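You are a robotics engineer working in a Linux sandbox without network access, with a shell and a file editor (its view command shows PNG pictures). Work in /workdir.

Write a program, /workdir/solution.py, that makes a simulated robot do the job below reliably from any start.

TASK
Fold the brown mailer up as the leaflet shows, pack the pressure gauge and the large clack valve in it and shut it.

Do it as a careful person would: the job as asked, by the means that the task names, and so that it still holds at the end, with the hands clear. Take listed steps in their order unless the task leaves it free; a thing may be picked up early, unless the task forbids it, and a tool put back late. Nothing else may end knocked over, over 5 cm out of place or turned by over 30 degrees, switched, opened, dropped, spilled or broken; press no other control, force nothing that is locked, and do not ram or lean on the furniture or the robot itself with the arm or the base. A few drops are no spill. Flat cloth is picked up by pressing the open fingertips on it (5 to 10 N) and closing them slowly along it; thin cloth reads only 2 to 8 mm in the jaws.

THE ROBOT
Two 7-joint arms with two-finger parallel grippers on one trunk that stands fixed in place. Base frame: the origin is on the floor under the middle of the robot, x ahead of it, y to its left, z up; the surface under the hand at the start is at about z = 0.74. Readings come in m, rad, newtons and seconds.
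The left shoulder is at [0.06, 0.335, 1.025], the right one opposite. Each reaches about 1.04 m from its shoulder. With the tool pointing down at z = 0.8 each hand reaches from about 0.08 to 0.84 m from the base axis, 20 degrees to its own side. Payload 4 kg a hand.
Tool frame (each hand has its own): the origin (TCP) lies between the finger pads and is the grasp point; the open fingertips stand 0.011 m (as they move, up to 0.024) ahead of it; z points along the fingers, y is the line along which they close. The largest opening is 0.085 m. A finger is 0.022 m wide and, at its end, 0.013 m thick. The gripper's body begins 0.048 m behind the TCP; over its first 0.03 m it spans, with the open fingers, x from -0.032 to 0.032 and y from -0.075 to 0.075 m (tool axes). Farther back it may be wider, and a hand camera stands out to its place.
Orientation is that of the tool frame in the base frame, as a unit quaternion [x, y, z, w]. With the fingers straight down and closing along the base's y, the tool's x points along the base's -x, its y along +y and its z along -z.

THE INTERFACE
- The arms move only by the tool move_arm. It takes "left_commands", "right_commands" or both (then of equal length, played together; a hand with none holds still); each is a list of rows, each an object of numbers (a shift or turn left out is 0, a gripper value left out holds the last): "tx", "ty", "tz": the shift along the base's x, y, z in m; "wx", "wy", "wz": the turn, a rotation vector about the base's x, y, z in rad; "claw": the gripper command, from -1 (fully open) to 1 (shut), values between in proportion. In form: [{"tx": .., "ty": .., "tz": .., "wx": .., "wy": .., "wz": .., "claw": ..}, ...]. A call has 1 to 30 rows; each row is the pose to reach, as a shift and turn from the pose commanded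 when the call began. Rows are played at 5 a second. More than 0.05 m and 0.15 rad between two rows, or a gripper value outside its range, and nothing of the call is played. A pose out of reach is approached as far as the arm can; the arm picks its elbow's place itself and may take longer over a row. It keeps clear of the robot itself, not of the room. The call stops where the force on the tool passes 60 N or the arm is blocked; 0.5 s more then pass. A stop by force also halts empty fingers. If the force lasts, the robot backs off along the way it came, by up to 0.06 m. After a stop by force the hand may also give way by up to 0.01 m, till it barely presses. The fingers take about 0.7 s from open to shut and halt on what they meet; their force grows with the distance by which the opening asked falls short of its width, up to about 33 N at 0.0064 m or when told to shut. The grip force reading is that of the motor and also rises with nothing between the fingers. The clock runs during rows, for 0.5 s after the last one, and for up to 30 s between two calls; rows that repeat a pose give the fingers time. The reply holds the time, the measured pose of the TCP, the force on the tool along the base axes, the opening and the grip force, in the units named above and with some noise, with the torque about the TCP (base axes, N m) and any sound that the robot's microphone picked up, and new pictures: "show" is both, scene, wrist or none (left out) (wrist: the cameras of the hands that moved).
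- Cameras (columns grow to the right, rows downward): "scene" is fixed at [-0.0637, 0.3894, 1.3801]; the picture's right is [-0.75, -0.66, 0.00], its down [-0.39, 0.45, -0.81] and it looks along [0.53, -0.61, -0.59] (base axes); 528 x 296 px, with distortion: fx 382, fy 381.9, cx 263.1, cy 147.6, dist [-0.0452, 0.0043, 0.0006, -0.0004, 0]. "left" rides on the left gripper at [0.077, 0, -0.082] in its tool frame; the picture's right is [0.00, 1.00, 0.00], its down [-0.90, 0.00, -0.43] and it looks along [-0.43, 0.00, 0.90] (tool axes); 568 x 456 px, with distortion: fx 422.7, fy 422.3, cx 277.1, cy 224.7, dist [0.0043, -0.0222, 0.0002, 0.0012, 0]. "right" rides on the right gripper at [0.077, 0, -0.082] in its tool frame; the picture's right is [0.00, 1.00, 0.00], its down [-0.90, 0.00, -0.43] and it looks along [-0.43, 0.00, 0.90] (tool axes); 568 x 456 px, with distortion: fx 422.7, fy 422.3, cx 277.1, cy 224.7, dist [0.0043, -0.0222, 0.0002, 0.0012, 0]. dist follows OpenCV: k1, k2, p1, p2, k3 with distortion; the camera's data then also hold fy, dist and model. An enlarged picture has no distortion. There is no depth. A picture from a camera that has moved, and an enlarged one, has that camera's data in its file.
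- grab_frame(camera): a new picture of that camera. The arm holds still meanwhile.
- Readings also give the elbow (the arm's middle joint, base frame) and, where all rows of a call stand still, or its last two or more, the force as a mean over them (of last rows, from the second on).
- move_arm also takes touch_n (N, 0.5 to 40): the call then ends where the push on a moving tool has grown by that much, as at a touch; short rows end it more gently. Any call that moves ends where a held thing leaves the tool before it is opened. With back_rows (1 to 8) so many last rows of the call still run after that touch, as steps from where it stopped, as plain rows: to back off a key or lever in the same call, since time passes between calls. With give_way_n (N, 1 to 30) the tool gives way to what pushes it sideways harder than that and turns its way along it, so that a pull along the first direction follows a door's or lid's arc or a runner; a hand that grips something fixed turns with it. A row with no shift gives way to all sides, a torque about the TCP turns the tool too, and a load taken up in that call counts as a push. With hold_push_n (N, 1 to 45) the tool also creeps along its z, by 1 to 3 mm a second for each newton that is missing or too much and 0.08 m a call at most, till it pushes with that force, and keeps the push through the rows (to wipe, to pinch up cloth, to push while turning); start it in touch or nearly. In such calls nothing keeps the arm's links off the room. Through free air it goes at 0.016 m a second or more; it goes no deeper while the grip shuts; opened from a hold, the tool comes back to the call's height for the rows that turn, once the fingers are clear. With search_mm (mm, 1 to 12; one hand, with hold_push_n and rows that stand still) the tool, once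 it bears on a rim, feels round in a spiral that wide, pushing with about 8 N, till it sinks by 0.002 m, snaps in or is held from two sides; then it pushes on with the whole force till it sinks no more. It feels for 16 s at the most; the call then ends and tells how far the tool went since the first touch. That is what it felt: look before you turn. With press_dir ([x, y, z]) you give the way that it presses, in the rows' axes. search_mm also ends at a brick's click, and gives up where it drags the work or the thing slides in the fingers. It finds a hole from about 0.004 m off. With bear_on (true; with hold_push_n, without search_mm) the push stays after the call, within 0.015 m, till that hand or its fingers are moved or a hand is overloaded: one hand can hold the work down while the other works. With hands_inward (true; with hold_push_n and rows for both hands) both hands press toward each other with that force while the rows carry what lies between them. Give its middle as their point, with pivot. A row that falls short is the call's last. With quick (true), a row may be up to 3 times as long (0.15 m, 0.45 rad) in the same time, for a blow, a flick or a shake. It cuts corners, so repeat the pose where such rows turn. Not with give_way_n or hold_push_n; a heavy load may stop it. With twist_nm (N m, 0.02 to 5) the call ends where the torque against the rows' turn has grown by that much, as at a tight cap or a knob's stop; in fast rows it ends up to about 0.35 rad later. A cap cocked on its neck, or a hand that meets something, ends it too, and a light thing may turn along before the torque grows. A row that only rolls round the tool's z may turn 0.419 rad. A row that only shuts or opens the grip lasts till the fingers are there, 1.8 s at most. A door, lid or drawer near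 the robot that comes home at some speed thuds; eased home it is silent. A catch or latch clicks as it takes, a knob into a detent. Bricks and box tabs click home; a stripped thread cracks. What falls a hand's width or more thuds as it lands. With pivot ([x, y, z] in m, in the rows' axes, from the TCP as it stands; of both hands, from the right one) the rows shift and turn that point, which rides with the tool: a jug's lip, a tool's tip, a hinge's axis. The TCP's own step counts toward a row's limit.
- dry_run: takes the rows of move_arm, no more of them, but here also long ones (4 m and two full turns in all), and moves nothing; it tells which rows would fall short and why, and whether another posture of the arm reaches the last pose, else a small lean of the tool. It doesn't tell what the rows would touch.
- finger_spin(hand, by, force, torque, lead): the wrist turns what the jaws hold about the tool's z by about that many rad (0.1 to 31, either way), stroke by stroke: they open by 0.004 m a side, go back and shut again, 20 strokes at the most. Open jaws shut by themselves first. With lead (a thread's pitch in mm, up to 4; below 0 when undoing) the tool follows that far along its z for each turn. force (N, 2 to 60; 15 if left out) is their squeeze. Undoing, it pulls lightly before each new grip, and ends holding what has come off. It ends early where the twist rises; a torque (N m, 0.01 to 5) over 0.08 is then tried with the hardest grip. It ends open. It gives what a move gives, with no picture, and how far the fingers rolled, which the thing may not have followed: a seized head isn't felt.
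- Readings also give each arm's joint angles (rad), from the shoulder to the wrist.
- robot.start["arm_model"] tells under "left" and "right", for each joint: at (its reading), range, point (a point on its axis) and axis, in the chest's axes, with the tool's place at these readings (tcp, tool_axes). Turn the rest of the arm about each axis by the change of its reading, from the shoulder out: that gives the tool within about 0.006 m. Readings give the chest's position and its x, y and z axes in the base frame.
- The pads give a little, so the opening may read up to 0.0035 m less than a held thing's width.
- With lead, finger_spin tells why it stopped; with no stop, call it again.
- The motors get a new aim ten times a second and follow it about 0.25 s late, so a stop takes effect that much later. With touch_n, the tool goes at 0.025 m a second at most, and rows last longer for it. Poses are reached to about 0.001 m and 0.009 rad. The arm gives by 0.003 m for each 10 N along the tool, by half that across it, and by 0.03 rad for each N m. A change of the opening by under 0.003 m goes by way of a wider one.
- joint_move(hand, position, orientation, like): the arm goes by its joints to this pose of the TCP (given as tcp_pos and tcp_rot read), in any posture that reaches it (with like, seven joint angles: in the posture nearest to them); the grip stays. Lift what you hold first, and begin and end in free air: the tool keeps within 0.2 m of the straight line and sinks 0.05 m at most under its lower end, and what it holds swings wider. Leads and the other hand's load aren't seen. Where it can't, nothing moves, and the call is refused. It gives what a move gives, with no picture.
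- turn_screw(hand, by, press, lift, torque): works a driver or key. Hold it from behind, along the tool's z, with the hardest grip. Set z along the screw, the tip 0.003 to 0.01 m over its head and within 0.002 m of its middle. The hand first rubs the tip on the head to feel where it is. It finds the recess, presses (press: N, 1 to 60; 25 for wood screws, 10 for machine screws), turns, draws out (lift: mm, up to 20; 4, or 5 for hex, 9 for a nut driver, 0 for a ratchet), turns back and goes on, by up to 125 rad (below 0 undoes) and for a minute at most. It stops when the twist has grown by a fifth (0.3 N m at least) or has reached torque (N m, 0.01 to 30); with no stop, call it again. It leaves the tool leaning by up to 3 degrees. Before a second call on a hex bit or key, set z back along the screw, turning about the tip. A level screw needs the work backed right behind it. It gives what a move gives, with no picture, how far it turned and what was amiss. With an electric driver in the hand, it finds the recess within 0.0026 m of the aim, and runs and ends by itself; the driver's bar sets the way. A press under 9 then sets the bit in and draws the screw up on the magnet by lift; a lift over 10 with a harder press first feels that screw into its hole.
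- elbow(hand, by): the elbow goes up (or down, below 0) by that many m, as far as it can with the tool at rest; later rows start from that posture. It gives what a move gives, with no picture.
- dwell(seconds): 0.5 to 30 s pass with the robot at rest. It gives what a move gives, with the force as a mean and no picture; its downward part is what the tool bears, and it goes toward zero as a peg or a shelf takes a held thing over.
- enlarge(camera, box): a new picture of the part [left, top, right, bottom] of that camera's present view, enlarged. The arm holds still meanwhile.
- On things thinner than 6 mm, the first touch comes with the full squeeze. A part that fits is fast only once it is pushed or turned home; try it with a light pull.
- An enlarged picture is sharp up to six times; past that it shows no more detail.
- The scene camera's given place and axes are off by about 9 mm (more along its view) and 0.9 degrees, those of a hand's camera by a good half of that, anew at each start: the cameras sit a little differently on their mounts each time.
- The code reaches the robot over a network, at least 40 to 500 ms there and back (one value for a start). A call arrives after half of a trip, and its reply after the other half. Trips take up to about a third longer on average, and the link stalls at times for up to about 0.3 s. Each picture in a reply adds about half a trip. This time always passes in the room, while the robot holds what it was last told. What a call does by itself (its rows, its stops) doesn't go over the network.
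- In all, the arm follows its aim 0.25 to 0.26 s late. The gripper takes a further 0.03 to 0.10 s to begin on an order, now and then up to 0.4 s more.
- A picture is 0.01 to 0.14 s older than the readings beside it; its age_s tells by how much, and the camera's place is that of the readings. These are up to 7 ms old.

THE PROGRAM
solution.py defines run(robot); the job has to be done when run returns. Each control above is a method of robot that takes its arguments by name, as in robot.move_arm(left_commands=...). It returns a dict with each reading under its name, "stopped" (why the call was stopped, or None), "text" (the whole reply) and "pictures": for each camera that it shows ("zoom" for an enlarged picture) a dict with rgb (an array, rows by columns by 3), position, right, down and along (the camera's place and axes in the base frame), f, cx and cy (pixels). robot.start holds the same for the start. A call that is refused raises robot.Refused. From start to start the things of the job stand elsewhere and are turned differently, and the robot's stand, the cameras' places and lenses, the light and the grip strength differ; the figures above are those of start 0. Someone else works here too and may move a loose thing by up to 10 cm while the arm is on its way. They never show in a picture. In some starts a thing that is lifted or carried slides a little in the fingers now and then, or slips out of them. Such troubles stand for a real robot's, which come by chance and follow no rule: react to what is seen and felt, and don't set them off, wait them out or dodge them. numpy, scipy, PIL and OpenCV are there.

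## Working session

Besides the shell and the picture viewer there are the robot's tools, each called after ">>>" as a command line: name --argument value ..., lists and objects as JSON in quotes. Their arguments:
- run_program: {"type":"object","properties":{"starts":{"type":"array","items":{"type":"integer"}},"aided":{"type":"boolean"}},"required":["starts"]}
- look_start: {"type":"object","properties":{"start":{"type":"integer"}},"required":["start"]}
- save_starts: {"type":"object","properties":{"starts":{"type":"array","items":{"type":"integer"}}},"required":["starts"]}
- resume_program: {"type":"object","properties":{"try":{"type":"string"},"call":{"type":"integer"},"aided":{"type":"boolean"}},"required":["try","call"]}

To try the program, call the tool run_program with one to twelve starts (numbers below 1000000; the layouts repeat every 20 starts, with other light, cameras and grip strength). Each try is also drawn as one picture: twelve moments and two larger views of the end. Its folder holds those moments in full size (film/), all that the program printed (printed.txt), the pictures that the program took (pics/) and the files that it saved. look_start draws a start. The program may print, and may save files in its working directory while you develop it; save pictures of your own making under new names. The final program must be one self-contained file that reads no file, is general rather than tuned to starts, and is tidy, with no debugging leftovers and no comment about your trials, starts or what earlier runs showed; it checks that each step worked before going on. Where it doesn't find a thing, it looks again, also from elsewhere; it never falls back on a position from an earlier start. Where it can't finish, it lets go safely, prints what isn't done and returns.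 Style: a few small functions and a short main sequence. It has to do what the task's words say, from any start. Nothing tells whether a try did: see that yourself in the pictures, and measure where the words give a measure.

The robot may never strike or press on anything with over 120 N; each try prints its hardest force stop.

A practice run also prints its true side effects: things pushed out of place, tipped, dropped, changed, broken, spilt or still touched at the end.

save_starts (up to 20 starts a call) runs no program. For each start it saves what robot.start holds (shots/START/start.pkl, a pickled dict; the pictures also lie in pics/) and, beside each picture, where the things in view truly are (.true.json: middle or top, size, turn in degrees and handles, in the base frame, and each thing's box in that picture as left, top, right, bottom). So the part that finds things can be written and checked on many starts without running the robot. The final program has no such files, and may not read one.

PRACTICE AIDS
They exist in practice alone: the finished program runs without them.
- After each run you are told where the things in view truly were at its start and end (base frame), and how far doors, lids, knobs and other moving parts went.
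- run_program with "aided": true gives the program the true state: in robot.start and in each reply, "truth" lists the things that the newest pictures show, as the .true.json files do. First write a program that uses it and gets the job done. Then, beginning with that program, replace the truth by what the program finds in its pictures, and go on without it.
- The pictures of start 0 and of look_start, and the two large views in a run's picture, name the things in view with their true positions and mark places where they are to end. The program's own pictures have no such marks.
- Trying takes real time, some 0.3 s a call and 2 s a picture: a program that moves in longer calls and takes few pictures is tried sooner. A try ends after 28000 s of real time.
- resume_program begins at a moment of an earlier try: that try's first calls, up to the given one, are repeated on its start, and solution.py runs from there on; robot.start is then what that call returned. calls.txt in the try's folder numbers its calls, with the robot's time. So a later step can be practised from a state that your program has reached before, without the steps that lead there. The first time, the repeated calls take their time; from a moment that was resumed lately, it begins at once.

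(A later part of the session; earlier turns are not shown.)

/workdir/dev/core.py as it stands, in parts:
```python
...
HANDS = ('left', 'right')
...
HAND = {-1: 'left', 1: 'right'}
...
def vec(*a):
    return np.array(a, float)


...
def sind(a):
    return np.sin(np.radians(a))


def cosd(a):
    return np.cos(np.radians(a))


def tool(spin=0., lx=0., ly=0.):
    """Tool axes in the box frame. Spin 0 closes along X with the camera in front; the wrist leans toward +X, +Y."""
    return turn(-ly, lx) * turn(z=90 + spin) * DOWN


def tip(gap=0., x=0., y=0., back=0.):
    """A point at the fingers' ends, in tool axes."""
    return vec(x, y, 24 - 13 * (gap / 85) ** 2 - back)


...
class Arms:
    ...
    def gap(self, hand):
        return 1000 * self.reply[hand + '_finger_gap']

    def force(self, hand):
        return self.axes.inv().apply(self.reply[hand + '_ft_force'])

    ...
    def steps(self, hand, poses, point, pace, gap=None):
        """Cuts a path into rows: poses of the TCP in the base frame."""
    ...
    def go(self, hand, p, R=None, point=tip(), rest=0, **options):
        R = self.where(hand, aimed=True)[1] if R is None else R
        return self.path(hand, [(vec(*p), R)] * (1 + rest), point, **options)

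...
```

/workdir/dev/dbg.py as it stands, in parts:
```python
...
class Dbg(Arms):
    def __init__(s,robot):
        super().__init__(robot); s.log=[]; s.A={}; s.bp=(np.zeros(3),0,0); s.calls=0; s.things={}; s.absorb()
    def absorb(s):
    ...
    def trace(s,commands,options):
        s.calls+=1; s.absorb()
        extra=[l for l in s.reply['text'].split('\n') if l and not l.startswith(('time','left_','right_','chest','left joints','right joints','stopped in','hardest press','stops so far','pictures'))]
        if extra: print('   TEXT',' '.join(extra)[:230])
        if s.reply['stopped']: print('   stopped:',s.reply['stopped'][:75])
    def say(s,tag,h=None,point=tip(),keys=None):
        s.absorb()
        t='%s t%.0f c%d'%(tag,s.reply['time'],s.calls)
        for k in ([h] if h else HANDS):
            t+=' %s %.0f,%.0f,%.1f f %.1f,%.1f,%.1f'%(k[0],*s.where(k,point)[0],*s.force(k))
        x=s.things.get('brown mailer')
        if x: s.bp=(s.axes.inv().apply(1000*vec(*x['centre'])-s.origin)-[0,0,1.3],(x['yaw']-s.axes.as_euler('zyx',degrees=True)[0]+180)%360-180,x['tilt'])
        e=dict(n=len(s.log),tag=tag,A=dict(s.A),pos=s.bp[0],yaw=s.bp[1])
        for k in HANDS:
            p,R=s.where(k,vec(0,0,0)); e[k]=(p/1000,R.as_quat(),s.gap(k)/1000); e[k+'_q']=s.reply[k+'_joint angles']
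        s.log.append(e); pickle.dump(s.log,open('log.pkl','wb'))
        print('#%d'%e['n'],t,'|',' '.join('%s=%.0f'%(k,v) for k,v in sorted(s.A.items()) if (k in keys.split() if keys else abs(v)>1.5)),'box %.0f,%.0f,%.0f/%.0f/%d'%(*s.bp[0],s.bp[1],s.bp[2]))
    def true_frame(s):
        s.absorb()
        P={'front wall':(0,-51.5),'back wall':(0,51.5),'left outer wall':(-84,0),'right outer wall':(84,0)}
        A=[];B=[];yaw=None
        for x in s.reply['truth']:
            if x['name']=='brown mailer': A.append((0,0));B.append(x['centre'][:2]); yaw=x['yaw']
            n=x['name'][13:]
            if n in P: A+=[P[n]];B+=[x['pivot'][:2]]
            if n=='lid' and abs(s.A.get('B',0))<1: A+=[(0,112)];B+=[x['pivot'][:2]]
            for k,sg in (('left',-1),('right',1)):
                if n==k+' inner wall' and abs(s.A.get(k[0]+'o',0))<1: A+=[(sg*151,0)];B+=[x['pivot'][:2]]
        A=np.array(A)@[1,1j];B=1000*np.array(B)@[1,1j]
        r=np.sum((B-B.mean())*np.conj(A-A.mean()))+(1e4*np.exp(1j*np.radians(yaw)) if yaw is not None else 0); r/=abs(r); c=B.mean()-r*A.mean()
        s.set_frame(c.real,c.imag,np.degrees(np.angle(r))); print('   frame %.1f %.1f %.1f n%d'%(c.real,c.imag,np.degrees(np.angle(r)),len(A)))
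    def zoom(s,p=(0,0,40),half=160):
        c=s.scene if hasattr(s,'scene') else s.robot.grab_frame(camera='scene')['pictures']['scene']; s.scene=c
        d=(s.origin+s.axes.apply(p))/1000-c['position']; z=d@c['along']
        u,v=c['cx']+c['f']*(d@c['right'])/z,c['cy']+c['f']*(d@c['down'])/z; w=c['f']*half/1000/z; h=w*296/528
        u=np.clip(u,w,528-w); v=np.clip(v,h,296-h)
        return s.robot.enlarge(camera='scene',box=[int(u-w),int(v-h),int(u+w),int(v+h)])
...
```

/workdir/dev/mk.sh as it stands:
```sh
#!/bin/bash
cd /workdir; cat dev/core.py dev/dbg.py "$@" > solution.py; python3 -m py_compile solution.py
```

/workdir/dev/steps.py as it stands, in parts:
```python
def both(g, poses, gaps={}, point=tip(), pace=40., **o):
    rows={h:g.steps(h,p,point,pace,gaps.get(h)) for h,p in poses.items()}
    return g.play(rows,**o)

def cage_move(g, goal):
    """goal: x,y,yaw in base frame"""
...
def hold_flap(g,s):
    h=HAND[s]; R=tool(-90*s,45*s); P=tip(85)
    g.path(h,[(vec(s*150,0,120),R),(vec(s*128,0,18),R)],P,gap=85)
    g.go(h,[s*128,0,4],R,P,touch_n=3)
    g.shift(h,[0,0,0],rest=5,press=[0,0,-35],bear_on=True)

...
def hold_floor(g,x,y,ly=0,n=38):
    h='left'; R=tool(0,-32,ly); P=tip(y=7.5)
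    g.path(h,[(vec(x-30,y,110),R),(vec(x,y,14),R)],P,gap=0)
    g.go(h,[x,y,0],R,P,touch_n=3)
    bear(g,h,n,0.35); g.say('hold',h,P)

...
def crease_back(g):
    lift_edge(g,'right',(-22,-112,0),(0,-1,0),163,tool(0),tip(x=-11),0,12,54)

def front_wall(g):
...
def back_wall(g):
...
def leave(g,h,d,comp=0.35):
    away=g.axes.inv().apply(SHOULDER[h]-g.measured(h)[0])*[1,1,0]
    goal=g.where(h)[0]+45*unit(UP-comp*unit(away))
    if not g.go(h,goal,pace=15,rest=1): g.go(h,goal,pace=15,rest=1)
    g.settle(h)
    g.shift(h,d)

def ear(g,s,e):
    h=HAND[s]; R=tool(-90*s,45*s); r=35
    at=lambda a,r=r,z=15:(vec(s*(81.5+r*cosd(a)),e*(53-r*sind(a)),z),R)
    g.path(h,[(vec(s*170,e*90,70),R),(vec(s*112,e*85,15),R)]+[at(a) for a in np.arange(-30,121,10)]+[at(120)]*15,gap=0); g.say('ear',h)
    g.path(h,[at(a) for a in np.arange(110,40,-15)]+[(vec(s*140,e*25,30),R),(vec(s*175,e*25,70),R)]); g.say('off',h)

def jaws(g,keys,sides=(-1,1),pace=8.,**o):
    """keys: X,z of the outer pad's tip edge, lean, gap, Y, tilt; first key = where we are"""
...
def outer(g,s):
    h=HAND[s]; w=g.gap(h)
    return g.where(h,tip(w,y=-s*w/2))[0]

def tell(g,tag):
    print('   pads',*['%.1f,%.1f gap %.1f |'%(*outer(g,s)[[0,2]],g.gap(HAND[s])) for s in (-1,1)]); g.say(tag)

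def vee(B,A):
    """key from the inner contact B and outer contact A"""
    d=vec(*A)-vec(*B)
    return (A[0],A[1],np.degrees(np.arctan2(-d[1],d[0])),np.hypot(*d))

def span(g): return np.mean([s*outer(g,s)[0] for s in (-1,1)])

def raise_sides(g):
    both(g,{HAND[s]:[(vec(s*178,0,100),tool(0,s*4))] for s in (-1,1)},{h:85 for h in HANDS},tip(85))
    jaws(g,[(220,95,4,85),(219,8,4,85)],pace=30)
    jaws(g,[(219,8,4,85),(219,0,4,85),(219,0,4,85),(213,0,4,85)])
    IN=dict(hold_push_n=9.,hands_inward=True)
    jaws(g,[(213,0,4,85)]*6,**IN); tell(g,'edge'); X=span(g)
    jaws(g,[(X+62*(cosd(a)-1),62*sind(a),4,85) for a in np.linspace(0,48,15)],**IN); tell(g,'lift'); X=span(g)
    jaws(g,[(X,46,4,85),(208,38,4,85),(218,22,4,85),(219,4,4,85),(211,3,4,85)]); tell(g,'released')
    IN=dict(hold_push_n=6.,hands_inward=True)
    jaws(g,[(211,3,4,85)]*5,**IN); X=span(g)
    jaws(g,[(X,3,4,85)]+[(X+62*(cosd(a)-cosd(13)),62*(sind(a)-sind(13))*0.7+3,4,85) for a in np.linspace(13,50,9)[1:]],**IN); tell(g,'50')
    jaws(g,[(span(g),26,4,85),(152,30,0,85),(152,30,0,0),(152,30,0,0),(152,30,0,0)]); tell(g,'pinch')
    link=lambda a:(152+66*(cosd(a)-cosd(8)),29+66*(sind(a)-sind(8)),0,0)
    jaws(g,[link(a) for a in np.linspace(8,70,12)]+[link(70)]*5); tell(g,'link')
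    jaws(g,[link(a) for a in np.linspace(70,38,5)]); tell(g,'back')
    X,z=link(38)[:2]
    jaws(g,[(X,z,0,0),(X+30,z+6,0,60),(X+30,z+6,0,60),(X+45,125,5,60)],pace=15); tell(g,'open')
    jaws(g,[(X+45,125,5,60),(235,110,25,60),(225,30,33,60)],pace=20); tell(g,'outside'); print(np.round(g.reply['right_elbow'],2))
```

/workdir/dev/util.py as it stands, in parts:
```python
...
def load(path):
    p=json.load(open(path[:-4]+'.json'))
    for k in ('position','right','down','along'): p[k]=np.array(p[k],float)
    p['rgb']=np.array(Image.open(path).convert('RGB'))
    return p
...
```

```bash
cd /workdir
python3 - <<'E'
s=open('dev/steps.py').read()
s=s.replace("""def tell(g,tag):
    print('   pads',*['%.1f,%.1f gap %.1f |'%(*outer(g,s)[[0,2]],g.gap(HAND[s])) for s in (-1,1)]); g.say(tag)
""","""def tell(g,tag,keys='F B lo lt li ro rt ri'):
    g.say(tag,quiet=True)
    print('#%d'%(len(g.log)-1),tag,' '.join('%.1f,%.1f/%.1f f%.1f,%.1f'%(*outer(g,s)[[0,2]],g.gap(HAND[s]),*g.force(HAND[s])[[0,2]]) for s in (-1,1)),'|',' '.join('%s=%.0f'%(k,g.A.get(k,0)) for k in keys.split()),'t%.0f box %.0f,%.0f,%.0f/%.0f'%(g.reply['time'],*g.bp[0],g.bp[1]))
""")
s=s[:s.index('def raise_sides')]+'''def raise_sides(g):
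    both(g,{HAND[s]:[(vec(s*178,0,100),tool(0,s*4))] for s in (-1,1)},{h:85 for h in HANDS},tip(85))
    jaws(g,[(220,95,4,85),(219,8,4,85)],pace=30)
    jaws(g,[(219,8,4,85),(219,0,4,85),(219,0,4,85),(213,0,4,85)])
    IN=dict(hold_push_n=5.5,hands_inward=True)
    jaws(g,[(213,0,4,85)]*7,**IN); tell(g,'edge'); X=span(g)
    jaws(g,[(X+58*(cosd(a)-1),68*sind(a),4,85) for a in np.linspace(0,40,14)],**IN); tell(g,'lift'); X=span(g)
    IN=dict(hold_push_n=6.5,hands_inward=True)
    jaws(g,[(X+68*(cosd(a)-cosd(40)),68*sind(a),4,85) for a in np.linspace(40,54,7)],**IN); tell(g,'lift'); X=span(g)
    jaws(g,[(X,55,4,85),(208,42,4,85),(218,22,4,85),(219,4,4,85),(211,3,4,85)]); tell(g,'released')
    IN=dict(hold_push_n=5.,hands_inward=True)
    jaws(g,[(211,3,4,85)]*5,**IN); X=span(g)
    jaws(g,[(X,3,4,85)]+[(X+66*(cosd(a)-cosd(15)),66*(sind(a)-sind(15))*0.7+3,4,85) for a in np.linspace(15,50,9)[1:]],**IN); tell(g,'50')
    jaws(g,[(span(g),26,4,85),(147,30,0,85),(147,30,0,0),(147,30,0,0),(147,30,0,0)]); tell(g,'pinch')
    link=lambda a:(147+61*(cosd(a)-1),30+61*sind(a),0,0)
    jaws(g,[link(a) for a in np.linspace(0,70,12)]+[link(70)]*5); tell(g,'link')
    jaws(g,[link(a) for a in np.linspace(70,38,5)]); tell(g,'back')
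    X,z=link(38)[:2]
    jaws(g,[(X,z,0,0),(X+30,z+6,0,60),(X+30,z+6,0,60),(X+45,125,5,60)],pace=15); tell(g,'open')
    jaws(g,[(X+45,125,5,60),(235,110,25,60),(225,30,33,60)],pace=20); tell(g,'outside')

def C(phi,r=40): return (77.5+r*cosd(phi)+1.5*sind(phi),63+r*sind(phi)-1.5*cosd(phi))

def roll(g):
    path=[(225,30,33,60),(150,24,48,60),(115,32,48,60),(86,44,48,60),vee(C(165),(86,44)),vee(C(180),(86,42)),vee(C(200),(86,36))]
    for i in range(len(path)-1):
        jaws(g,path[i:i+2]+path[i+1:i+2]); tell(g,'k%d'%i)
'''
s=s.replace("(vec(s*128,0,18),R)],P,gap=85)","(vec(s*132,-8,18),R)],P,gap=85)").replace("g.go(h,[s*128,0,4],R,P,touch_n=3)","g.go(h,[s*132,-8,4],R,P,touch_n=3)")
open('dev/steps.py','w').write(s)
d=open('dev/dbg.py').read()
d=d.replace("keys=None):","keys=None,quiet=False):").replace("        print('#%d'%e['n'],t,","        if not (quiet or s.mute): print('#%d'%e['n'],t,").replace("s.log=[];","s.mute=False; s.log=[];")
d=d.replace("print('   frame %.1f","s.mute or print('   frame %.1f").replace("if s.reply['stopped']: print","if s.reply['stopped'] and not s.mute: print")
open('dev/dbg.py','w').write(d)
E
cat > dev/g2.py <<'E'
def walls(g,robot):
    g.mute=True; g.true_frame()
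    cage_move(g,(385,-100,-90)); g.true_frame()
    g.go('right',[100,-30,200],tool(0)); g.reply=robot.move_arm(right_commands=[{}],show='both'); g.true_frame()
    hold_floor(g,-22,85); g.true_frame()
    crease_back(g)
    leave(g,'left',[-20,0,60]); g.say('free'); g.true_frame()
    hold_floor(g,-22,25); g.true_frame()
    if not front_wall(g): return
    leave(g,'left',[-70,0,110]); g.true_frame()
    hold_flap(g,-1); g.true_frame()
    if not back_wall(g): return
    g.path('right',[(vec(150,170,260),tool(-120,20)),(vec(220,0,150),tool(-90,45))]); g.true_frame()
    ear(g,1,-1); ear(g,1,1)
    hold_flap(g,1); leave(g,'left',[-30,0,40],0); g.true_frame()
    ear(g,-1,-1); ear(g,-1,1)
    leave(g,'right',[30,0,40],0); g.mute=False; g.true_frame(); g.say('walls')
    return True
E
cat > dev/g3.py <<'E'
def run(robot):
    g=Dbg(robot)
    if not walls(g,robot): return
    raise_sides(g); roll(g); g.true_frame()
    path=[vee(C(200),(86,36)),vee(C(220),(86,34)),(86,27,4,30),(86,24,0,22),(86,24,0,17),(86,24,0,13),(86,24,0,8),(86,24,0,0)]
    for i in range(len(path)-1):
        jaws(g,path[i:i+2]+path[i+1:i+2],sides=(-1,)); tell(g,'in%d'%i)
    g.zoom()
E
dev/mk.sh dev/steps.py dev/g2.py dev/g3.py
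```

```text
(no output)
```

>>> run_program --starts '[10]' --aided true

```text
start 10: the program crashed; ended at 227 s after 90 calls; force stops 0; side effects: none; picture: runs/044_start10/film.png
truly, at the start (base frame, m): brown mailer middle [0.492, -0.15, 0.741], turned -96.0 degrees; pressure gauge middle [0.338, 0.173, 0.748], turned 37.0 degrees; brown mailer inside top [0.496, -0.151, 0.743], turned -96.0 degrees; large clack valve middle [0.559, 0.204, 0.749], turned -147.0 degrees; brown mailer back wall middle [0.574, -0.158, 0.741], turned to -0.0 degrees (shut 90.0, open 0.0); whistle bowl middle [0.577, 0.395, 0.799], turned -90.0 degrees; brown mailer right outer wall middle [0.481, -0.264, 0.741], turned to -0.0 degrees (shut 90.0, open 0.0); brown mailer right back ear middle [0.562, -0.26, 0.741], turned to 0.0 degrees (shut 90.0, open 0.0); whistle disc middle [0.509, 0.393, 0.758], turned -90.0 degrees; brown mailer front wall middle [0.411, -0.142, 0.741], turned to 0.0 degrees (shut 90.0, open 0.0); brown mailer right wall top middle [0.478, -0.298, 0.741], turned to -0.0 degrees (shut 90.0, open 0.0); brown mailer right front ear middle [0.402, -0.244, 0.741], turned to -0.0 degrees (shut 90.0, open 0.0); brown mailer right inner wall middle [0.474, -0.33, 0.741], turned to -0.0 degrees (shut 90.0, open 0.0); brown mailer left inner wall middle [0.51, 0.03, 0.741], turned to -0.0 degrees (shut 90.0, open 0.0); brown mailer lid middle [0.654, -0.166, 0.741], turned to -0.0 degrees (shut 90.0, open 0.0); brown mailer right lid wing middle [0.645, -0.26, 0.741], turned to 0.0 degrees (shut 90.0, open 0.0)
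truly, at the end (base frame, m): brown mailer middle [0.415, -0.047, 0.741], turned -92.0 degrees; brown mailer inside top [0.419, -0.047, 0.743], turned -92.0 degrees; large clack valve middle [0.559, 0.204, 0.749], turned -147.0 degrees; brown mailer right inner wall middle [0.411, -0.2, 0.777], turned to 5.8 degrees (shut 90.0, open 0.0); brown mailer right wall top middle [0.411, -0.193, 0.745], turned to 71.5 degrees (shut 90.0, open 0.0); brown mailer right outer wall middle [0.412, -0.161, 0.742], turned to 0.4 degrees (shut 90.0, open 0.0); brown mailer front wall middle [0.355, -0.046, 0.771], turned to 74.7 degrees (shut 90.0, open 0.0); brown mailer right back ear middle [0.453, -0.135, 0.776], turned to 72.5 degrees (shut 90.0, open 0.0); brown mailer back wall middle [0.476, -0.049, 0.771], turned to 71.5 degrees (shut 90.0, open 0.0); brown mailer right front ear middle [0.375, -0.131, 0.775], turned to 78.3 degrees (shut 90.0, open 0.0); brown mailer lid middle [0.501, -0.05, 0.847], turned to 0.5 degrees (shut 90.0, open 0.0); brown mailer left front ear middle [0.379, 0.039, 0.775], turned to 76.5 degrees (shut 90.0, open 0.0); brown mailer right lid wing middle [0.498, -0.144, 0.847], turned to 0.3 degrees (shut 90.0, open 0.0); brown mailer left back ear middle [0.457, 0.036, 0.776], turned to 77.5 degrees (shut 90.0, open 0.0); brown mailer left outer wall middle [0.418, 0.067, 0.742], turned to 0.0 degrees (shut 90.0, open 0.0); brown mailer left lid wing middle [0.504, 0.045, 0.847], turned to 0.4 degrees (shut 90.0, open 0.0)
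truly, parts that move: brown mailer back wall turns from 90 (shut) to 0 (open) degrees: -0 at the start, -0 to 136.4 on the way, 71.5 at the end; brown mailer right outer wall turns from 90 (shut) to 0 (open) degrees: -0 at the start, -0.2 to 7.1 on the way, 0.4 at the end; brown mailer right back ear turns from 90 (shut) to 0 (open) degrees: 0 at the start, -2.3 to 135.8 on the way, 72.5 at the end; brown mailer front wall turns from 90 (shut) to 0 (open) degrees: 0 at the start, -0.1 to 134.4 on the way, 74.7 at the end; brown mailer right wall top turns from 90 (shut) to 0 (open) degrees: -0 at the start, -0 to 82.3 on the way, 71.5 at the end; brown mailer right front ear turns from 90 (shut) to 0 (open) degrees: -0 at the start, -1.2 to 138.5 on the way, 78.3 at the end; brown mailer right inner wall turns from 90 (shut) to 0 (open) degrees: -0 at the start, -0 to 16.4 on the way, 5.8 at the end; brown mailer left inner wall turns from 90 (shut) to 0 (open) degrees: -0 at the start, -0.8 to 14.8 on the way, 0.7 at the end
 F=78 B=76 lo=-0 lt=7 li=-1 ro=-0 rt=9 ri=2 t196 box 0,1,-0/0
#39 50 -202.4,27.5/85.4 f-5.2,3.5 201.2,27.2/85.2 f3.4,2.1 | F=78 B=76 lo=-0 lt=20 li=9 ro=-0 rt=25 ri=13 t200 box 2,1,-0/0
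#40 pinch -141.3,29.6/0.0 f-0.1,-0.1 142.3,29.6/0.2 f-0.4,0.7 | F=75 B=73 lo=0 lt=9 li=1 ro=0 rt=71 ri=5 t204 box 61,1,-0/-2
#41 link -100.9,87.4/0.0 f0.4,-0.5 103.1,86.8/0.2 f0.8,-0.1 | F=75 B=73 lo=0 lt=9 li=1 ro=0 rt=71 ri=5 t208 box 61,1,-0/-2
#42 back -128.2,66.7/0.0 f-0.1,0.0 129.3,66.2/0.2 f-0.8,-0.5 | F=75 B=73 lo=0 lt=9 li=1 ro=0 rt=71 ri=5 t210 box 61,1,-0/-2
#43 open -175.1,124.6/60.0 f-0.1,-0.8 176.1,124.4/60.3 f-1.2,0.1 | F=75 B=73 lo=0 lt=9 li=1 ro=0 rt=71 ri=5 t214 box 61,1,-0/-2
#44 outside -220.6,28.4/60.0 f-0.4,-0.4 221.2,29.0/60.3 f0.1,-0.5 | F=75 B=73 lo=0 lt=9 li=1 ro=0 rt=71 ri=5 t217 box 61,1,-0/-2
#45 k0 -145.5,23.3/60.0 f-0.7,0.1 147.5,23.2/60.3 f0.9,-0.5 | F=75 B=73 lo=-0 lt=9 li=1 ro=0 rt=72 ri=5 t220 box -5,7,-0/-5
#46 k1 -110.4,31.6/60.0 f-1.2,0.3 112.0,31.0/60.3 f0.4,-0.3 | F=75 B=72 lo=-0 lt=9 li=1 ro=2 rt=82 ri=5 t222 box -36,8,1/-6
#47 k2 -81.6,43.9/60.0 f0.2,-0.1 83.5,43.1/60.3 f0.5,-0.3 | F=75 B=72 lo=-0 lt=9 li=1 ro=1 rt=82 ri=6 t223 box -64,2,-0/-3
#48 k3 -80.9,43.9/55.8 f-0.2,0.2 83.7,43.6/55.7 f-0.1,-0.8 | F=75 B=72 lo=-0 lt=9 li=1 ro=1 rt=74 ri=6 t225 box -70,3,-0/-3
#49 k4 -81.6,42.3/55.8 f0.0,-0.3 82.7,41.8/55.7 f0.4,0.3 | F=75 B=72 lo=0 lt=9 li=1 ro=0 rt=72 ri=6 t226 box -73,3,-0/-4
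#50 k5 -81.8,35.0/49.5 f-0.1,0.1 83.7,34.6/49.2 f0.2,-0.8 | F=75 B=72 lo=0 lt=9 li=1 ro=0 rt=72 ri=6 t227 box -73,3,-0/-4
   frame 414.9 -46.5 -91.6 n6
Traceback (most recent call last):
  File "solution.py", line 370, in run
    jaws(g,path[i:i+2]+path[i+1:i+2],sides=(-1,)); tell(g,'in%d'%i)
    ~~~~^^^^^^^^^^^^^^^^^^^^^^^^^^^^^^^^^^^^^^^^^
  File "solution.py", line 302, in jaws
    return g.play(rows,**o)
           ~~~~~~^^^^^^^^^^
  File "solution.py", line 103, in play
    self.reply = self.robot.move_arm(**commands, **options)
                 ~~~~~~~~~~~~~~~~~~~^^^^^^^^^^^^^^^^^^^^^^^
Refused: row 1 steps farther than a row can; nothing moved
```

```bash
cd /workdir && head -12 runs/044_start10/printed.txt; sed -n 70,82p runs/044_start10/calls.txt
```

```text
   frame 414.0 -119.8 -88.4 n5
#34 walls t179 c66 l -174,25,69.7 f 0.8,0.1,0.3 r 153,-10,70.8 f 0.4,-0.1,0.0 | B=76 F=78 lbe=78 lfe=68 rbe=77 rfe=79 box 0,-0,-0/0/0
#35 edge -213.0,0.4/85.4 f-5.6,2.3 212.3,0.6/85.2 f5.0,1.0 | F=78 B=76 lo=0 lt=1 li=0 ro=0 rt=1 ri=-0 t188 box 0,-0,-0/-1
#36 lift -201.3,43.4/85.4 f-3.6,1.2 202.2,43.8/85.2 f3.5,1.0 | F=78 B=76 lo=7 lt=14 li=13 ro=7 rt=14 ri=13 t191 box 0,-0,-0/0
#37 lift -191.3,55.4/85.4 f-2.8,1.5 190.6,54.9/85.2 f2.8,1.2 | F=78 B=76 lo=6 lt=27 li=15 ro=4 rt=30 ri=16 t193 box 0,-0,-0/0
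#38 released -211.8,2.2/85.4 f-4.2,0.1 211.7,2.6/85.2 f5.0,0.4 | F=78 B=76 lo=-0 lt=7 li=-1 ro=-0 rt=9 ri=2 t196 box 0,1,-0/0
#39 50 -202.4,27.5/85.4 f-5.2,3.5 201.2,27.2/85.2 f3.4,2.1 | F=78 B=76 lo=-0 lt=20 li=9 ro=-0 rt=25 ri=13 t200 box 2,1,-0/0
#40 pinch -141.3,29.6/0.0 f-0.1,-0.1 142.3,29.6/0.2 f-0.4,0.7 | F=75 B=73 lo=0 lt=9 li=1 ro=0 rt=71 ri=5 t204 box 61,1,-0/-2
#41 link -100.9,87.4/0.0 f0.4,-0.5 103.1,86.8/0.2 f0.8,-0.1 | F=75 B=73 lo=0 lt=9 li=1 ro=0 rt=71 ri=5 t208 box 61,1,-0/-2
#42 back -128.2,66.7/0.0 f-0.1,0.0 129.3,66.2/0.2 f-0.8,-0.5 | F=75 B=73 lo=0 lt=9 li=1 ro=0 rt=71 ri=5 t210 box 61,1,-0/-2
#43 open -175.1,124.6/60.0 f-0.1,-0.8 176.1,124.4/60.3 f-1.2,0.1 | F=75 B=73 lo=0 lt=9 li=1 ro=0 rt=71 ri=5 t214 box 61,1,-0/-2
#44 outside -220.6,28.4/60.0 f-0.4,-0.4 221.2,29.0/60.3 f0.1,-0.5 | F=75 B=73 lo=0 lt=9 li=1 ro=0 rt=71 ri=5 t217 box 61,1,-0/-2
70 182.8 s move_arm
71 184.8 s move_arm
72 186.3 s move_arm
73 188.1 s move_arm
74 191.4 s move_arm
75 193.3 s move_arm
76 196.1 s move_arm
77 197.6 s move_arm
78 200.0 s move_arm
79 204.4 s move_arm
80 208.3 s move_arm
81 209.8 s move_arm
82 214.0 s move_arm
```

```bash
cd /workdir && python3 - <<'E'
s=open('dev/steps.py').read()
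a=s.index('def raise_sides'); b=s.index("    link=lambda a:(147")
s=s[:a]+'''def beside(g):
    both(g,{HAND[s]:[(vec(s*178,0,100),tool(0,s*4))] for s in (-1,1)},{h:85 for h in HANDS},tip(85))
    jaws(g,[(220,95,4,85),(219,8,4,85)],pace=30)
    jaws(g,[(219,8,4,85),(219,0,4,85),(219,0,4,85),(213,0,4,85)])

def raise_sides(g):
    IN=dict(hold_push_n=5.5,hands_inward=True)
    jaws(g,[(213,0,4,85)]*7,**IN); tell(g,'edge'); X=span(g)
    jaws(g,[(X+58*(cosd(a)-1),68*sind(a),4,85) for a in np.linspace(0,40,14)],**IN); tell(g,'lift'); X=span(g)
    IN=dict(hold_push_n=6.5,hands_inward=True)
    jaws(g,[(X,43.7,4,85),(X-15,54,4,85),(X-23,59,4,85)],pace=4,**IN); tell(g,'lift'); X=span(g)
    jaws(g,[(X,59,4,85),(200,50,4,85),(214,35,10,70),(222,18,20,45),(220,4,20,45)]); tell(g,'released')
    jaws(g,[(220,4,20,45),(205,4,20,45),(195.3,16,24,45),(183.3,29,28,45),(170.3,38.4,30,45)],pace=6); tell(g,'57')
    jaws(g,[(170.3,38.4,30,45),(147,30,0,30),(147,30,0,0),(147,30,0,0),(147,30,0,0)]); tell(g,'pinch')
'''+s[b:]
open('dev/steps.py','w').write(s)
E
cat > dev/g3.py <<'E'
def run(robot):
    g=Dbg(robot)
    if robot.start['time']<1:
        if not walls(g,robot): return
        beside(g)
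    else:
        g.true_frame(); g.say('start')
        if g.A['F']<60 or abs(outer(g,1)[1])>6: return
    raise_sides(g); roll(g)
    if min(g.A['li'],g.A['ri'])<10: return
    path=[vee(C(200),(86,36)),vee(C(220),(86,34)),(86,27,4,30),(86,24,0,22),(86,24,0,17),(86,24,0,13),(86,24,0,8),(86,24,0,0)]
    for i in range(len(path)-1):
        jaws(g,path[i:i+2]+path[i+1:i+2],sides=(-1,)); tell(g,'in%d'%i)
    g.zoom()
E
dev/mk.sh dev/steps.py dev/g2.py dev/g3.py
```

```text
(no output)
```

>>> resume_program --try "044_start10" --call 72 --aided true

```text
start 10: the program crashed; ended at 184 s after 0 calls; force stops 1, the hardest at 60 N; side effects: none; picture: runs/045_start10/film.png
truly, at the start (base frame, m): brown mailer middle [0.492, -0.15, 0.741], turned -96.0 degrees; pressure gauge middle [0.338, 0.173, 0.748], turned 37.0 degrees; brown mailer inside top [0.496, -0.151, 0.743], turned -96.0 degrees; large clack valve middle [0.559, 0.204, 0.749], turned -147.0 degrees; brown mailer back wall middle [0.574, -0.158, 0.741], turned to -0.0 degrees (shut 90.0, open 0.0); whistle bowl middle [0.577, 0.395, 0.799], turned -90.0 degrees; brown mailer right outer wall middle [0.481, -0.264, 0.741], turned to -0.0 degrees (shut 90.0, open 0.0); brown mailer right back ear middle [0.562, -0.26, 0.741], turned to 0.0 degrees (shut 90.0, open 0.0); whistle disc middle [0.509, 0.393, 0.758], turned -90.0 degrees; brown mailer front wall middle [0.411, -0.142, 0.741], turned to 0.0 degrees (shut 90.0, open 0.0); brown mailer right wall top middle [0.478, -0.298, 0.741], turned to -0.0 degrees (shut 90.0, open 0.0); brown mailer right front ear middle [0.402, -0.244, 0.741], turned to -0.0 degrees (shut 90.0, open 0.0); brown mailer right inner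 wall middle [0.474, -0.33, 0.741], turned to -0.0 degrees (shut 90.0, open 0.0); brown mailer left inner wall middle [0.51, 0.03, 0.741], turned to -0.0 degrees (shut 90.0, open 0.0); brown mailer lid middle [0.654, -0.166, 0.741], turned to -0.0 degrees (shut 90.0, open 0.0); brown mailer right lid wing middle [0.645, -0.26, 0.741], turned to 0.0 degrees (shut 90.0, open 0.0)
truly, at the end (base frame, m): brown mailer middle [0.442, -0.098, 0.742], turned -77.0 degrees; pressure gauge middle [0.338, 0.173, 0.748], turned 37.0 degrees; brown mailer inside top [0.446, -0.097, 0.743], turned -77.0 degrees; large clack valve middle [0.559, 0.204, 0.749], turned -147.0 degrees; brown mailer left wall top middle [0.409, 0.046, 0.742], turned to 1.1 degrees (shut 90.0, open 0.0); brown mailer left inner wall middle [0.401, 0.079, 0.742], turned to 0.1 degrees (shut 90.0, open 0.0); brown mailer right inner wall middle [0.483, -0.274, 0.742], turned to 0.2 degrees (shut 90.0, open 0.0); brown mailer left outer wall middle [0.416, 0.013, 0.742], turned to -0.0 degrees (shut 90.0, open 0.0); brown mailer right wall top middle [0.476, -0.242, 0.742], turned to -0.2 degrees (shut 90.0, open 0.0); brown mailer left back ear middle [0.496, 0.02, 0.75], turned to 0.4 degrees (shut 90.0, open 0.0); brown mailer left front ear middle [0.341, -0.016, 0.742], turned to 0.1 degrees (shut 90.0, open 0.0); brown mailer right outer wall middle [0.468, -0.209, 0.742], turned to 0.0 degrees (shut 90.0, open 0.0); brown mailer right front ear middle [0.387, -0.216, 0.742], turned to -0.0 degrees (shut 90.0, open 0.0); brown mailer right back ear middle [0.543, -0.18, 0.749], turned to 0.1 degrees (shut 90.0, open 0.0); brown mailer left lid wing middle [0.575, 0.03, 0.772], turned to 0.4 degrees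 (shut 90.0, open 0.0); brown mailer back wall middle [0.521, -0.079, 0.75], turned to 15.8 degrees (shut 90.0, open 0.0)
truly, parts that move: brown mailer back wall turns from 90 (shut) to 0 (open) degrees: -0 at the start, -0 to 50.2 on the way, 15.8 at the end; brown mailer right outer wall turns from 90 (shut) to 0 (open) degrees: -0 at the start, -0 to 2.9 on the way, 0 at the end; brown mailer right back ear turns from 90 (shut) to 0 (open) degrees: 0 at the start, 0 to 0.1 on the way, 0.1 at the end; brown mailer front wall turns from 90 (shut) to 0 (open) degrees: 0 at the start, -0.1 to 12.2 on the way, 0.2 at the end; brown mailer right wall top turns from 90 (shut) to 0 (open) degrees: -0 at the start, -0.2 to 1.3 on the way, -0.2 at the end; brown mailer right front ear turns from 90 (shut) to 0 (open) degrees: -0 at the start, -0.2 to 0.4 on the way, -0 at the end; brown mailer right inner wall turns from 90 (shut) to 0 (open) degrees: -0 at the start, -0 to 0.3 on the way, 0.2 at the end; brown mailer left inner wall turns from 90 (shut) to 0 (open) degrees: -0 at the start, -0 to 0.1 on the way, 0.1 at the end
   frame 442.0 -97.6 -77.0 n6
#0 start t184 c0 l -156,4,5.4 f 0.2,0.1,0.2 r 211,-37,-10.0 f 0.1,0.3,-0.4 | B=16 box 0,-0,1/-0/0
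Traceback (most recent call last):
  File "solution.py", line 371, in run
    if g.A['F']<60 or abs(outer(g,1)[1])>6: return
       ~~~^^^^^
KeyError: 'F'
```

>>> run_program --starts '[10]' --aided true

```text
start 10: the program ran to its end; ended at 236 s after 97 calls; force stops 0; side effects: mailer right inner is still touched; mailer left side is still touched; mailer left inner is still touched; picture: runs/046_start10/film.png
truly, at the start (base frame, m): brown mailer middle [0.492, -0.15, 0.741], turned -96.0 degrees; pressure gauge middle [0.338, 0.173, 0.748], turned 37.0 degrees; brown mailer inside top [0.496, -0.151, 0.743], turned -96.0 degrees; large clack valve middle [0.559, 0.204, 0.749], turned -147.0 degrees; brown mailer back wall middle [0.574, -0.158, 0.741], turned to -0.0 degrees (shut 90.0, open 0.0); whistle bowl middle [0.577, 0.395, 0.799], turned -90.0 degrees; brown mailer right outer wall middle [0.481, -0.264, 0.741], turned to -0.0 degrees (shut 90.0, open 0.0); brown mailer right back ear middle [0.562, -0.26, 0.741], turned to 0.0 degrees (shut 90.0, open 0.0); whistle disc middle [0.509, 0.393, 0.758], turned -90.0 degrees; brown mailer front wall middle [0.411, -0.142, 0.741], turned to 0.0 degrees (shut 90.0, open 0.0); brown mailer right wall top middle [0.478, -0.298, 0.741], turned to -0.0 degrees (shut 90.0, open 0.0); brown mailer right front ear middle [0.402, -0.244, 0.741], turned to -0.0 degrees (shut 90.0, open 0.0); brown mailer right inner wall middle [0.474, -0.33, 0.741], turned to -0.0 degrees (shut 90.0, open 0.0); brown mailer left inner wall middle [0.51, 0.03, 0.741], turned to -0.0 degrees (shut 90.0, open 0.0); brown mailer lid middle [0.654, -0.166, 0.741], turned to -0.0 degrees (shut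 90.0, open 0.0); brown mailer right lid wing middle [0.645, -0.26, 0.741], turned to 0.0 degrees (shut 90.0, open 0.0)
truly, at the end (base frame, m): brown mailer middle [0.416, -0.114, 0.741], turned -88.0 degrees; large clack valve middle [0.559, 0.204, 0.749], turned -147.0 degrees; brown mailer right wall top middle [0.419, -0.197, 0.804], turned to 68.3 degrees (shut 90.0, open 0.0); brown mailer left inner wall middle [0.414, -0.044, 0.779], turned to 114.2 degrees (shut 90.0, open 0.0); brown mailer left wall top middle [0.414, -0.033, 0.805], turned to 49.2 degrees (shut 90.0, open 0.0); brown mailer left outer wall middle [0.414, -0.03, 0.772], turned to 89.6 degrees (shut 90.0, open 0.0); brown mailer right inner wall middle [0.418, -0.167, 0.793], turned to 48.9 degrees (shut 90.0, open 0.0); brown mailer right outer wall middle [0.419, -0.199, 0.772], turned to 86.6 degrees (shut 90.0, open 0.0); brown mailer left front ear middle [0.376, -0.035, 0.776], turned to 89.3 degrees (shut 90.0, open 0.0); brown mailer right front ear middle [0.38, -0.195, 0.776], turned to 88.2 degrees (shut 90.0, open 0.0); brown mailer left back ear middle [0.455, -0.032, 0.777], turned to 89.3 degrees (shut 90.0, open 0.0); brown mailer right back ear middle [0.459, -0.193, 0.777], turned to 88.0 degrees (shut 90.0, open 0.0); brown mailer front wall middle [0.356, -0.116, 0.77], turned to 73.1 degrees (shut 90.0, open 0.0); brown mailer back wall middle [0.479, -0.112, 0.77], turned to 69.6 degrees (shut 90.0, open 0.0); brown mailer right lid wing middle [0.509, -0.205, 0.846], turned to 0.1 degrees (shut 90.0, open 0.0); brown mailer left lid wing middle [0.503, -0.017, 0.846], turned to 0.4 degrees (shut 90.0, open 0.0)
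truly, parts that move: brown mailer back wall turns from 90 (shut) to 0 (open) degrees: -0 at the start, -0 to 135.5 on the way, 69.6 at the end; brown mailer right outer wall turns from 90 (shut) to 0 (open) degrees: -0 at the start, -0.2 to 87.1 on the way, 86.6 at the end; brown mailer right back ear turns from 90 (shut) to 0 (open) degrees: 0 at the start, -1.3 to 136.2 on the way, 88 at the end; brown mailer front wall turns from 90 (shut) to 0 (open) degrees: 0 at the start, -0.1 to 134.5 on the way, 73.1 at the end; brown mailer right wall top turns from 90 (shut) to 0 (open) degrees: -0 at the start, -0 to 80.9 on the way, 68.3 at the end; brown mailer right front ear turns from 90 (shut) to 0 (open) degrees: -0 at the start, -1.2 to 137.5 on the way, 88.2 at the end; brown mailer right inner wall turns from 90 (shut) to 0 (open) degrees: -0 at the start, -0 to 48.9 on the way, 48.9 at the end; brown mailer left inner wall turns from 90 (shut) to 0 (open) degrees: -0 at the start, -6.5 to 114.2 on the way, 114.2 at the end
20.8,4.4/44.9 f-0.1,1.2 220.4,4.2/45.0 f0.6,1.7 | F=78 B=76 lo=-0 lt=11 li=1 ro=0 rt=12 ri=1 t195 box 1,1,1/0
#39 57 -171.0,37.9/44.9 f-1.1,0.1 170.8,38.3/45.6 f1.3,-0.1 | F=78 B=76 lo=12 lt=29 li=11 ro=12 rt=29 ri=11 t198 box 1,1,1/0
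#40 pinch -146.5,30.5/3.0 f2.0,0.2 146.9,29.5/2.8 f-1.6,-1.1 | F=78 B=76 lo=8 lt=71 li=11 ro=8 rt=71 ri=11 t201 box 0,1,1/0
#41 link -107.2,86.8/2.8 f-1.7,-0.9 107.6,86.9/2.8 f1.9,0.1 | F=78 B=76 lo=90 lt=12 li=-6 ro=41 rt=41 ri=2 t205 box -18,0,13/0
#42 back -133.8,67.6/2.8 f1.1,0.0 134.5,67.5/2.8 f-0.3,-0.6 | F=78 B=76 lo=47 lt=44 li=4 ro=24 rt=53 ri=8 t208 box -4,-0,11/0
#43 open -179.2,125.5/60.1 f1.1,-0.2 179.9,124.9/60.6 f-0.5,0.6 | F=78 B=76 lo=45 lt=36 li=2 ro=18 rt=37 ri=4 t212 box -15,0,-0/-1
#44 outside -225.6,29.5/60.1 f0.1,-0.1 225.3,28.9/60.6 f0.8,0.5 | F=78 B=76 lo=45 lt=36 li=2 ro=18 rt=37 ri=4 t215 box -15,0,-0/-1
#45 k0 -150.8,24.2/60.5 f-1.8,1.6 150.6,23.8/60.6 f1.8,1.0 | F=78 B=76 lo=84 lt=41 li=2 ro=31 rt=67 ri=10 t218 box -22,1,-0/-1
#46 k1 -115.3,32.5/60.0 f-1.5,-0.4 115.4,31.2/60.6 f0.2,1.2 | F=78 B=76 lo=92 lt=52 li=5 ro=54 rt=81 ri=12 t220 box -12,1,-0/-1
#47 k2 -87.0,44.4/60.7 f-1.8,0.1 86.5,43.6/60.9 f0.6,1.3 | F=78 B=76 lo=90 lt=55 li=6 ro=84 rt=60 ri=8 t222 box -3,3,2/0
#48 k3 -87.2,44.5/56.8 f-0.5,1.2 85.8,44.4/55.9 f1.4,2.0 | F=78 B=76 lo=89 lt=67 li=13 ro=87 rt=68 ri=14 t224 box -1,3,-0/0
#49 k4 -87.0,43.3/57.6 f-0.4,1.2 85.7,42.3/55.5 f0.4,2.0 | F=72 B=76 lo=89 lt=70 li=21 ro=86 rt=72 ri=23 t225 box -1,3,-0/0
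#50 k5 -85.9,37.0/49.1 f0.7,2.8 85.3,35.8/49.5 f-1.1,1.9 | F=73 B=70 lo=90 lt=68 li=43 ro=87 rt=69 ri=45 t227 box -1,3,-0/0
#51 in0 -87.0,34.2/43.9 f0.8,1.8 85.7,35.7/49.5 f-0.4,1.3 | F=73 B=70 lo=89 lt=64 li=66 ro=87 rt=69 ri=46 t228 box -1,3,-0/0
#52 in1 -86.0,29.4/31.3 f-0.2,3.7 86.1,35.7/50.0 f1.3,2.2 | F=73 B=70 lo=88 lt=60 li=88 ro=87 rt=69 ri=45 t229 box -1,3,-0/0
#53 in2 -86.3,28.3/24.8 f0.2,8.5 86.0,35.7/50.0 f1.2,0.6 | F=73 B=70 lo=89 lt=56 li=101 ro=87 rt=69 ri=45 t230 box -1,3,-0/0
#54 in3 -85.8,27.7/22.2 f2.3,6.9 86.0,35.7/50.0 f0.3,2.2 | F=73 B=70 lo=89 lt=52 li=107 ro=87 rt=69 ri=45 t232 box -1,3,-0/0
#55 in4 -86.3,27.6/20.6 f4.8,6.8 85.0,35.6/49.3 f-1.8,1.5 | F=73 B=70 lo=89 lt=50 li=112 ro=87 rt=69 ri=45 t233 box -1,3,-0/0
#56 in5 -88.3,27.5/20.6 f4.3,5.2 85.3,35.6/49.7 f-2.5,1.6 | F=73 B=70 lo=90 lt=50 li=113 ro=87 rt=69 ri=47 t234 box -3,3,-0/0
#57 in6 -90.9,27.5/19.5 f4.0,4.1 85.3,35.6/49.7 f-2.8,1.1 | F=73 B=70 lo=90 lt=49 li=114 ro=87 rt=68 ri=49 t235 box -6,3,-0/0
```

```bash
cd /workdir && head -5 runs/046_start10/printed.txt; ls runs/046_start10/pics | tail -3; tail -22 runs/046_start10/calls.txt | tr '\n' ';'; python3 - <<'E'
from PIL import Image
import glob
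f=sorted(glob.glob('runs/046_start10/pics/*zoom*.png'))[-1]
a=Image.open(f); print(a.size)
b=Image.open('runs/046_start10/film.png'); print(b.size)
a.resize((a.width*2,a.height*2),Image.LANCZOS).save('my/a.png')
E
```

```text
   frame 414.4 -120.0 -88.2 n5
#34 walls t178 c66 l -174,23,70.5 f -0.8,-0.3,-0.4 r 153,-10,71.3 f 0.8,-0.2,0.3 | B=76 F=78 lbe=78 lfe=75 rbe=77 rfe=63 box -0,-0,-0/0/0
#35 edge -212.9,0.1/85.2 f-6.2,1.5 212.5,0.6/85.1 f5.5,0.0 | F=78 B=76 lo=0 lt=1 li=0 ro=0 rt=1 ri=0 t187 box 0,1,1/0
#36 lift -201.7,43.3/85.2 f-4.8,0.4 201.4,44.1/85.1 f3.6,1.8 | F=78 B=76 lo=7 lt=13 li=13 ro=7 rt=14 ri=13 t190 box -0,-0,-0/0
#37 lift -180.5,59.5/85.2 f-1.1,-0.4 180.9,58.6/85.1 f-0.0,-0.3 | F=78 B=76 lo=-0 lt=11 li=1 ro=0 rt=12 ri=1 t192 box 1,1,1/0
123_scene.png
124_zoom.json
124_zoom.png
76 195.0 s move_arm;77 198.1 s move_arm;78 201.4 s move_arm;79 205.2 s move_arm;80 207.5 s move_arm;81 212.5 s move_arm;82 215.2 s move_arm;83 218.0 s move_arm;84 219.9 s move_arm;85 221.6 s move_arm;86 223.6 s move_arm;87 224.9 s move_arm;88 226.7 s move_arm;89 228.2 s move_arm;90 229.4 s move_arm;91 230.5 s move_arm;92 231.6 s move_arm;93 232.6 s move_arm;94 233.7 s move_arm;95 235.3 s move_arm;96 235.4 s grab_frame;97 235.7 s enlarge;(528, 296)
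(1280, 1000)
```

View /workdir/my/a.png

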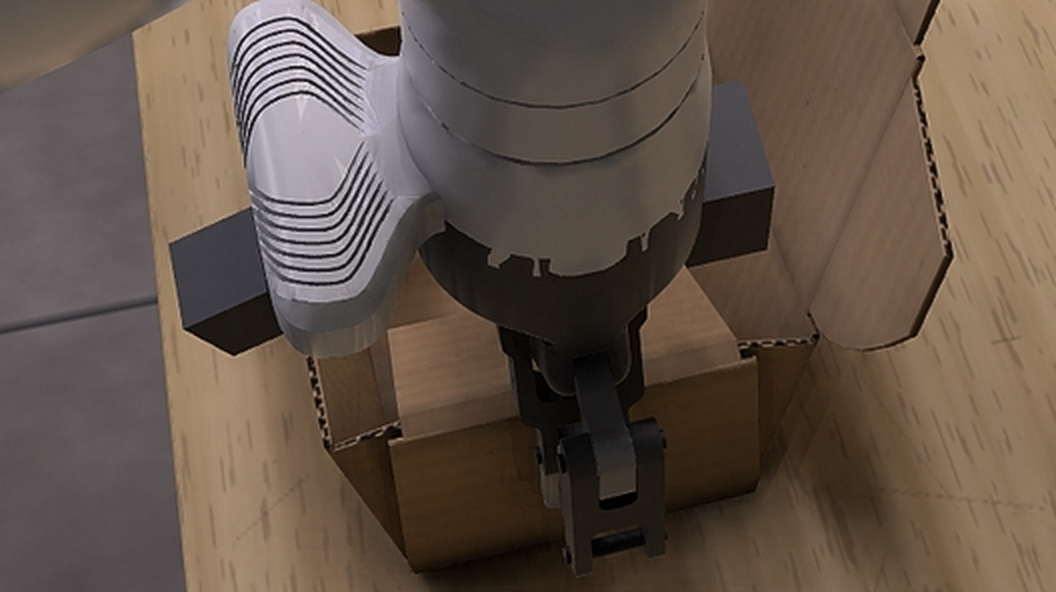

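```bash
cd /workdir && ls runs/046_start10/pics | tail -12 | tr '\n' ' '; ls runs/046_start10/pics | wc -l; python3 - <<'E'
import pickle
L=pickle.load(open('runs/046_start10/log.pkl','rb'))
for e in L[34:]:
    print(e['n'],e['tag'],*['%s=%.1f'%(k,e['A'][k]) for k in 'F B L lfe lbe rfe rbe lo ro'.split()])
E
```

```text
000_right.json 000_right.png 000_scene.json 000_scene.png 006_right.json 006_right.png 006_scene.json 006_scene.png 123_scene.json 123_scene.png 124_zoom.json 124_zoom.png 14
34 walls F=77.9 B=75.9 L=0.7 lfe=75.1 lbe=78.2 rfe=62.9 rbe=77.3 lo=0.0 ro=0.0
35 edge F=77.9 B=75.9 L=0.7 lfe=75.1 lbe=78.1 rfe=62.9 rbe=77.3 lo=0.0 ro=0.1
36 lift F=77.9 B=75.9 L=0.7 lfe=75.1 lbe=78.1 rfe=62.9 rbe=77.3 lo=7.4 ro=7.2
37 lift F=77.9 B=75.9 L=0.7 lfe=75.1 lbe=78.0 rfe=63.0 rbe=77.2 lo=-0.0 ro=0.1
38 released F=77.9 B=75.9 L=0.7 lfe=75.1 lbe=78.0 rfe=63.0 rbe=77.2 lo=-0.0 ro=0.1
39 57 F=77.9 B=75.9 L=0.7 lfe=75.1 lbe=77.9 rfe=63.1 rbe=77.1 lo=11.5 ro=12.0
40 pinch F=77.9 B=75.9 L=0.7 lfe=75.1 lbe=77.9 rfe=63.1 rbe=77.1 lo=7.7 ro=7.8
41 link F=77.9 B=75.9 L=0.7 lfe=89.9 lbe=89.9 rfe=67.3 rbe=77.1 lo=90.3 ro=41.4
42 back F=77.9 B=75.9 L=0.7 lfe=77.5 lbe=78.1 rfe=67.3 rbe=77.1 lo=47.0 ro=24.5
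43 open F=77.9 B=75.9 L=0.7 lfe=77.5 lbe=78.0 rfe=67.3 rbe=77.1 lo=45.2 ro=17.8
44 outside F=77.9 B=75.9 L=0.7 lfe=77.5 lbe=78.0 rfe=67.3 rbe=77.1 lo=45.2 ro=17.8
45 k0 F=77.9 B=75.9 L=0.7 lfe=87.3 lbe=87.2 rfe=67.3 rbe=77.0 lo=84.2 ro=30.7
46 k1 F=77.9 B=75.9 L=0.7 lfe=97.6 lbe=97.5 rfe=74.6 rbe=77.0 lo=91.6 ro=54.2
47 k2 F=77.9 B=75.9 L=0.7 lfe=94.4 lbe=94.2 rfe=87.2 rbe=87.1 lo=90.3 ro=84.1
48 k3 F=77.9 B=75.9 L=0.7 lfe=93.5 lbe=93.1 rfe=89.2 rbe=89.0 lo=88.7 ro=87.1
49 k4 F=72.5 B=75.9 L=0.7 lfe=94.4 lbe=94.1 rfe=88.9 rbe=88.6 lo=88.6 ro=86.4
50 k5 F=72.6 B=70.3 L=0.7 lfe=97.3 lbe=96.8 rfe=89.4 rbe=89.4 lo=89.7 ro=87.1
51 in0 F=72.6 B=70.2 L=0.7 lfe=92.4 lbe=92.6 rfe=88.2 rbe=88.2 lo=88.9 ro=86.7
52 in1 F=72.6 B=70.1 L=0.7 lfe=88.9 lbe=88.9 rfe=88.2 rbe=88.2 lo=88.4 ro=86.7
53 in2 F=72.6 B=70.1 L=0.7 lfe=89.1 lbe=89.0 rfe=88.2 rbe=88.1 lo=88.9 ro=86.7
54 in3 F=72.7 B=70.0 L=0.7 lfe=89.2 lbe=89.1 rfe=88.2 rbe=88.1 lo=89.2 ro=86.7
55 in4 F=72.8 B=69.9 L=0.7 lfe=89.2 lbe=89.2 rfe=88.2 rbe=88.1 lo=89.4 ro=86.6
56 in5 F=72.9 B=69.8 L=0.7 lfe=89.3 lbe=89.3 rfe=88.2 rbe=88.0 lo=89.5 ro=86.6
57 in6 F=73.0 B=69.6 L=0.7 lfe=89.3 lbe=89.3 rfe=88.2 rbe=88.0 lo=89.6 ro=86.6
```

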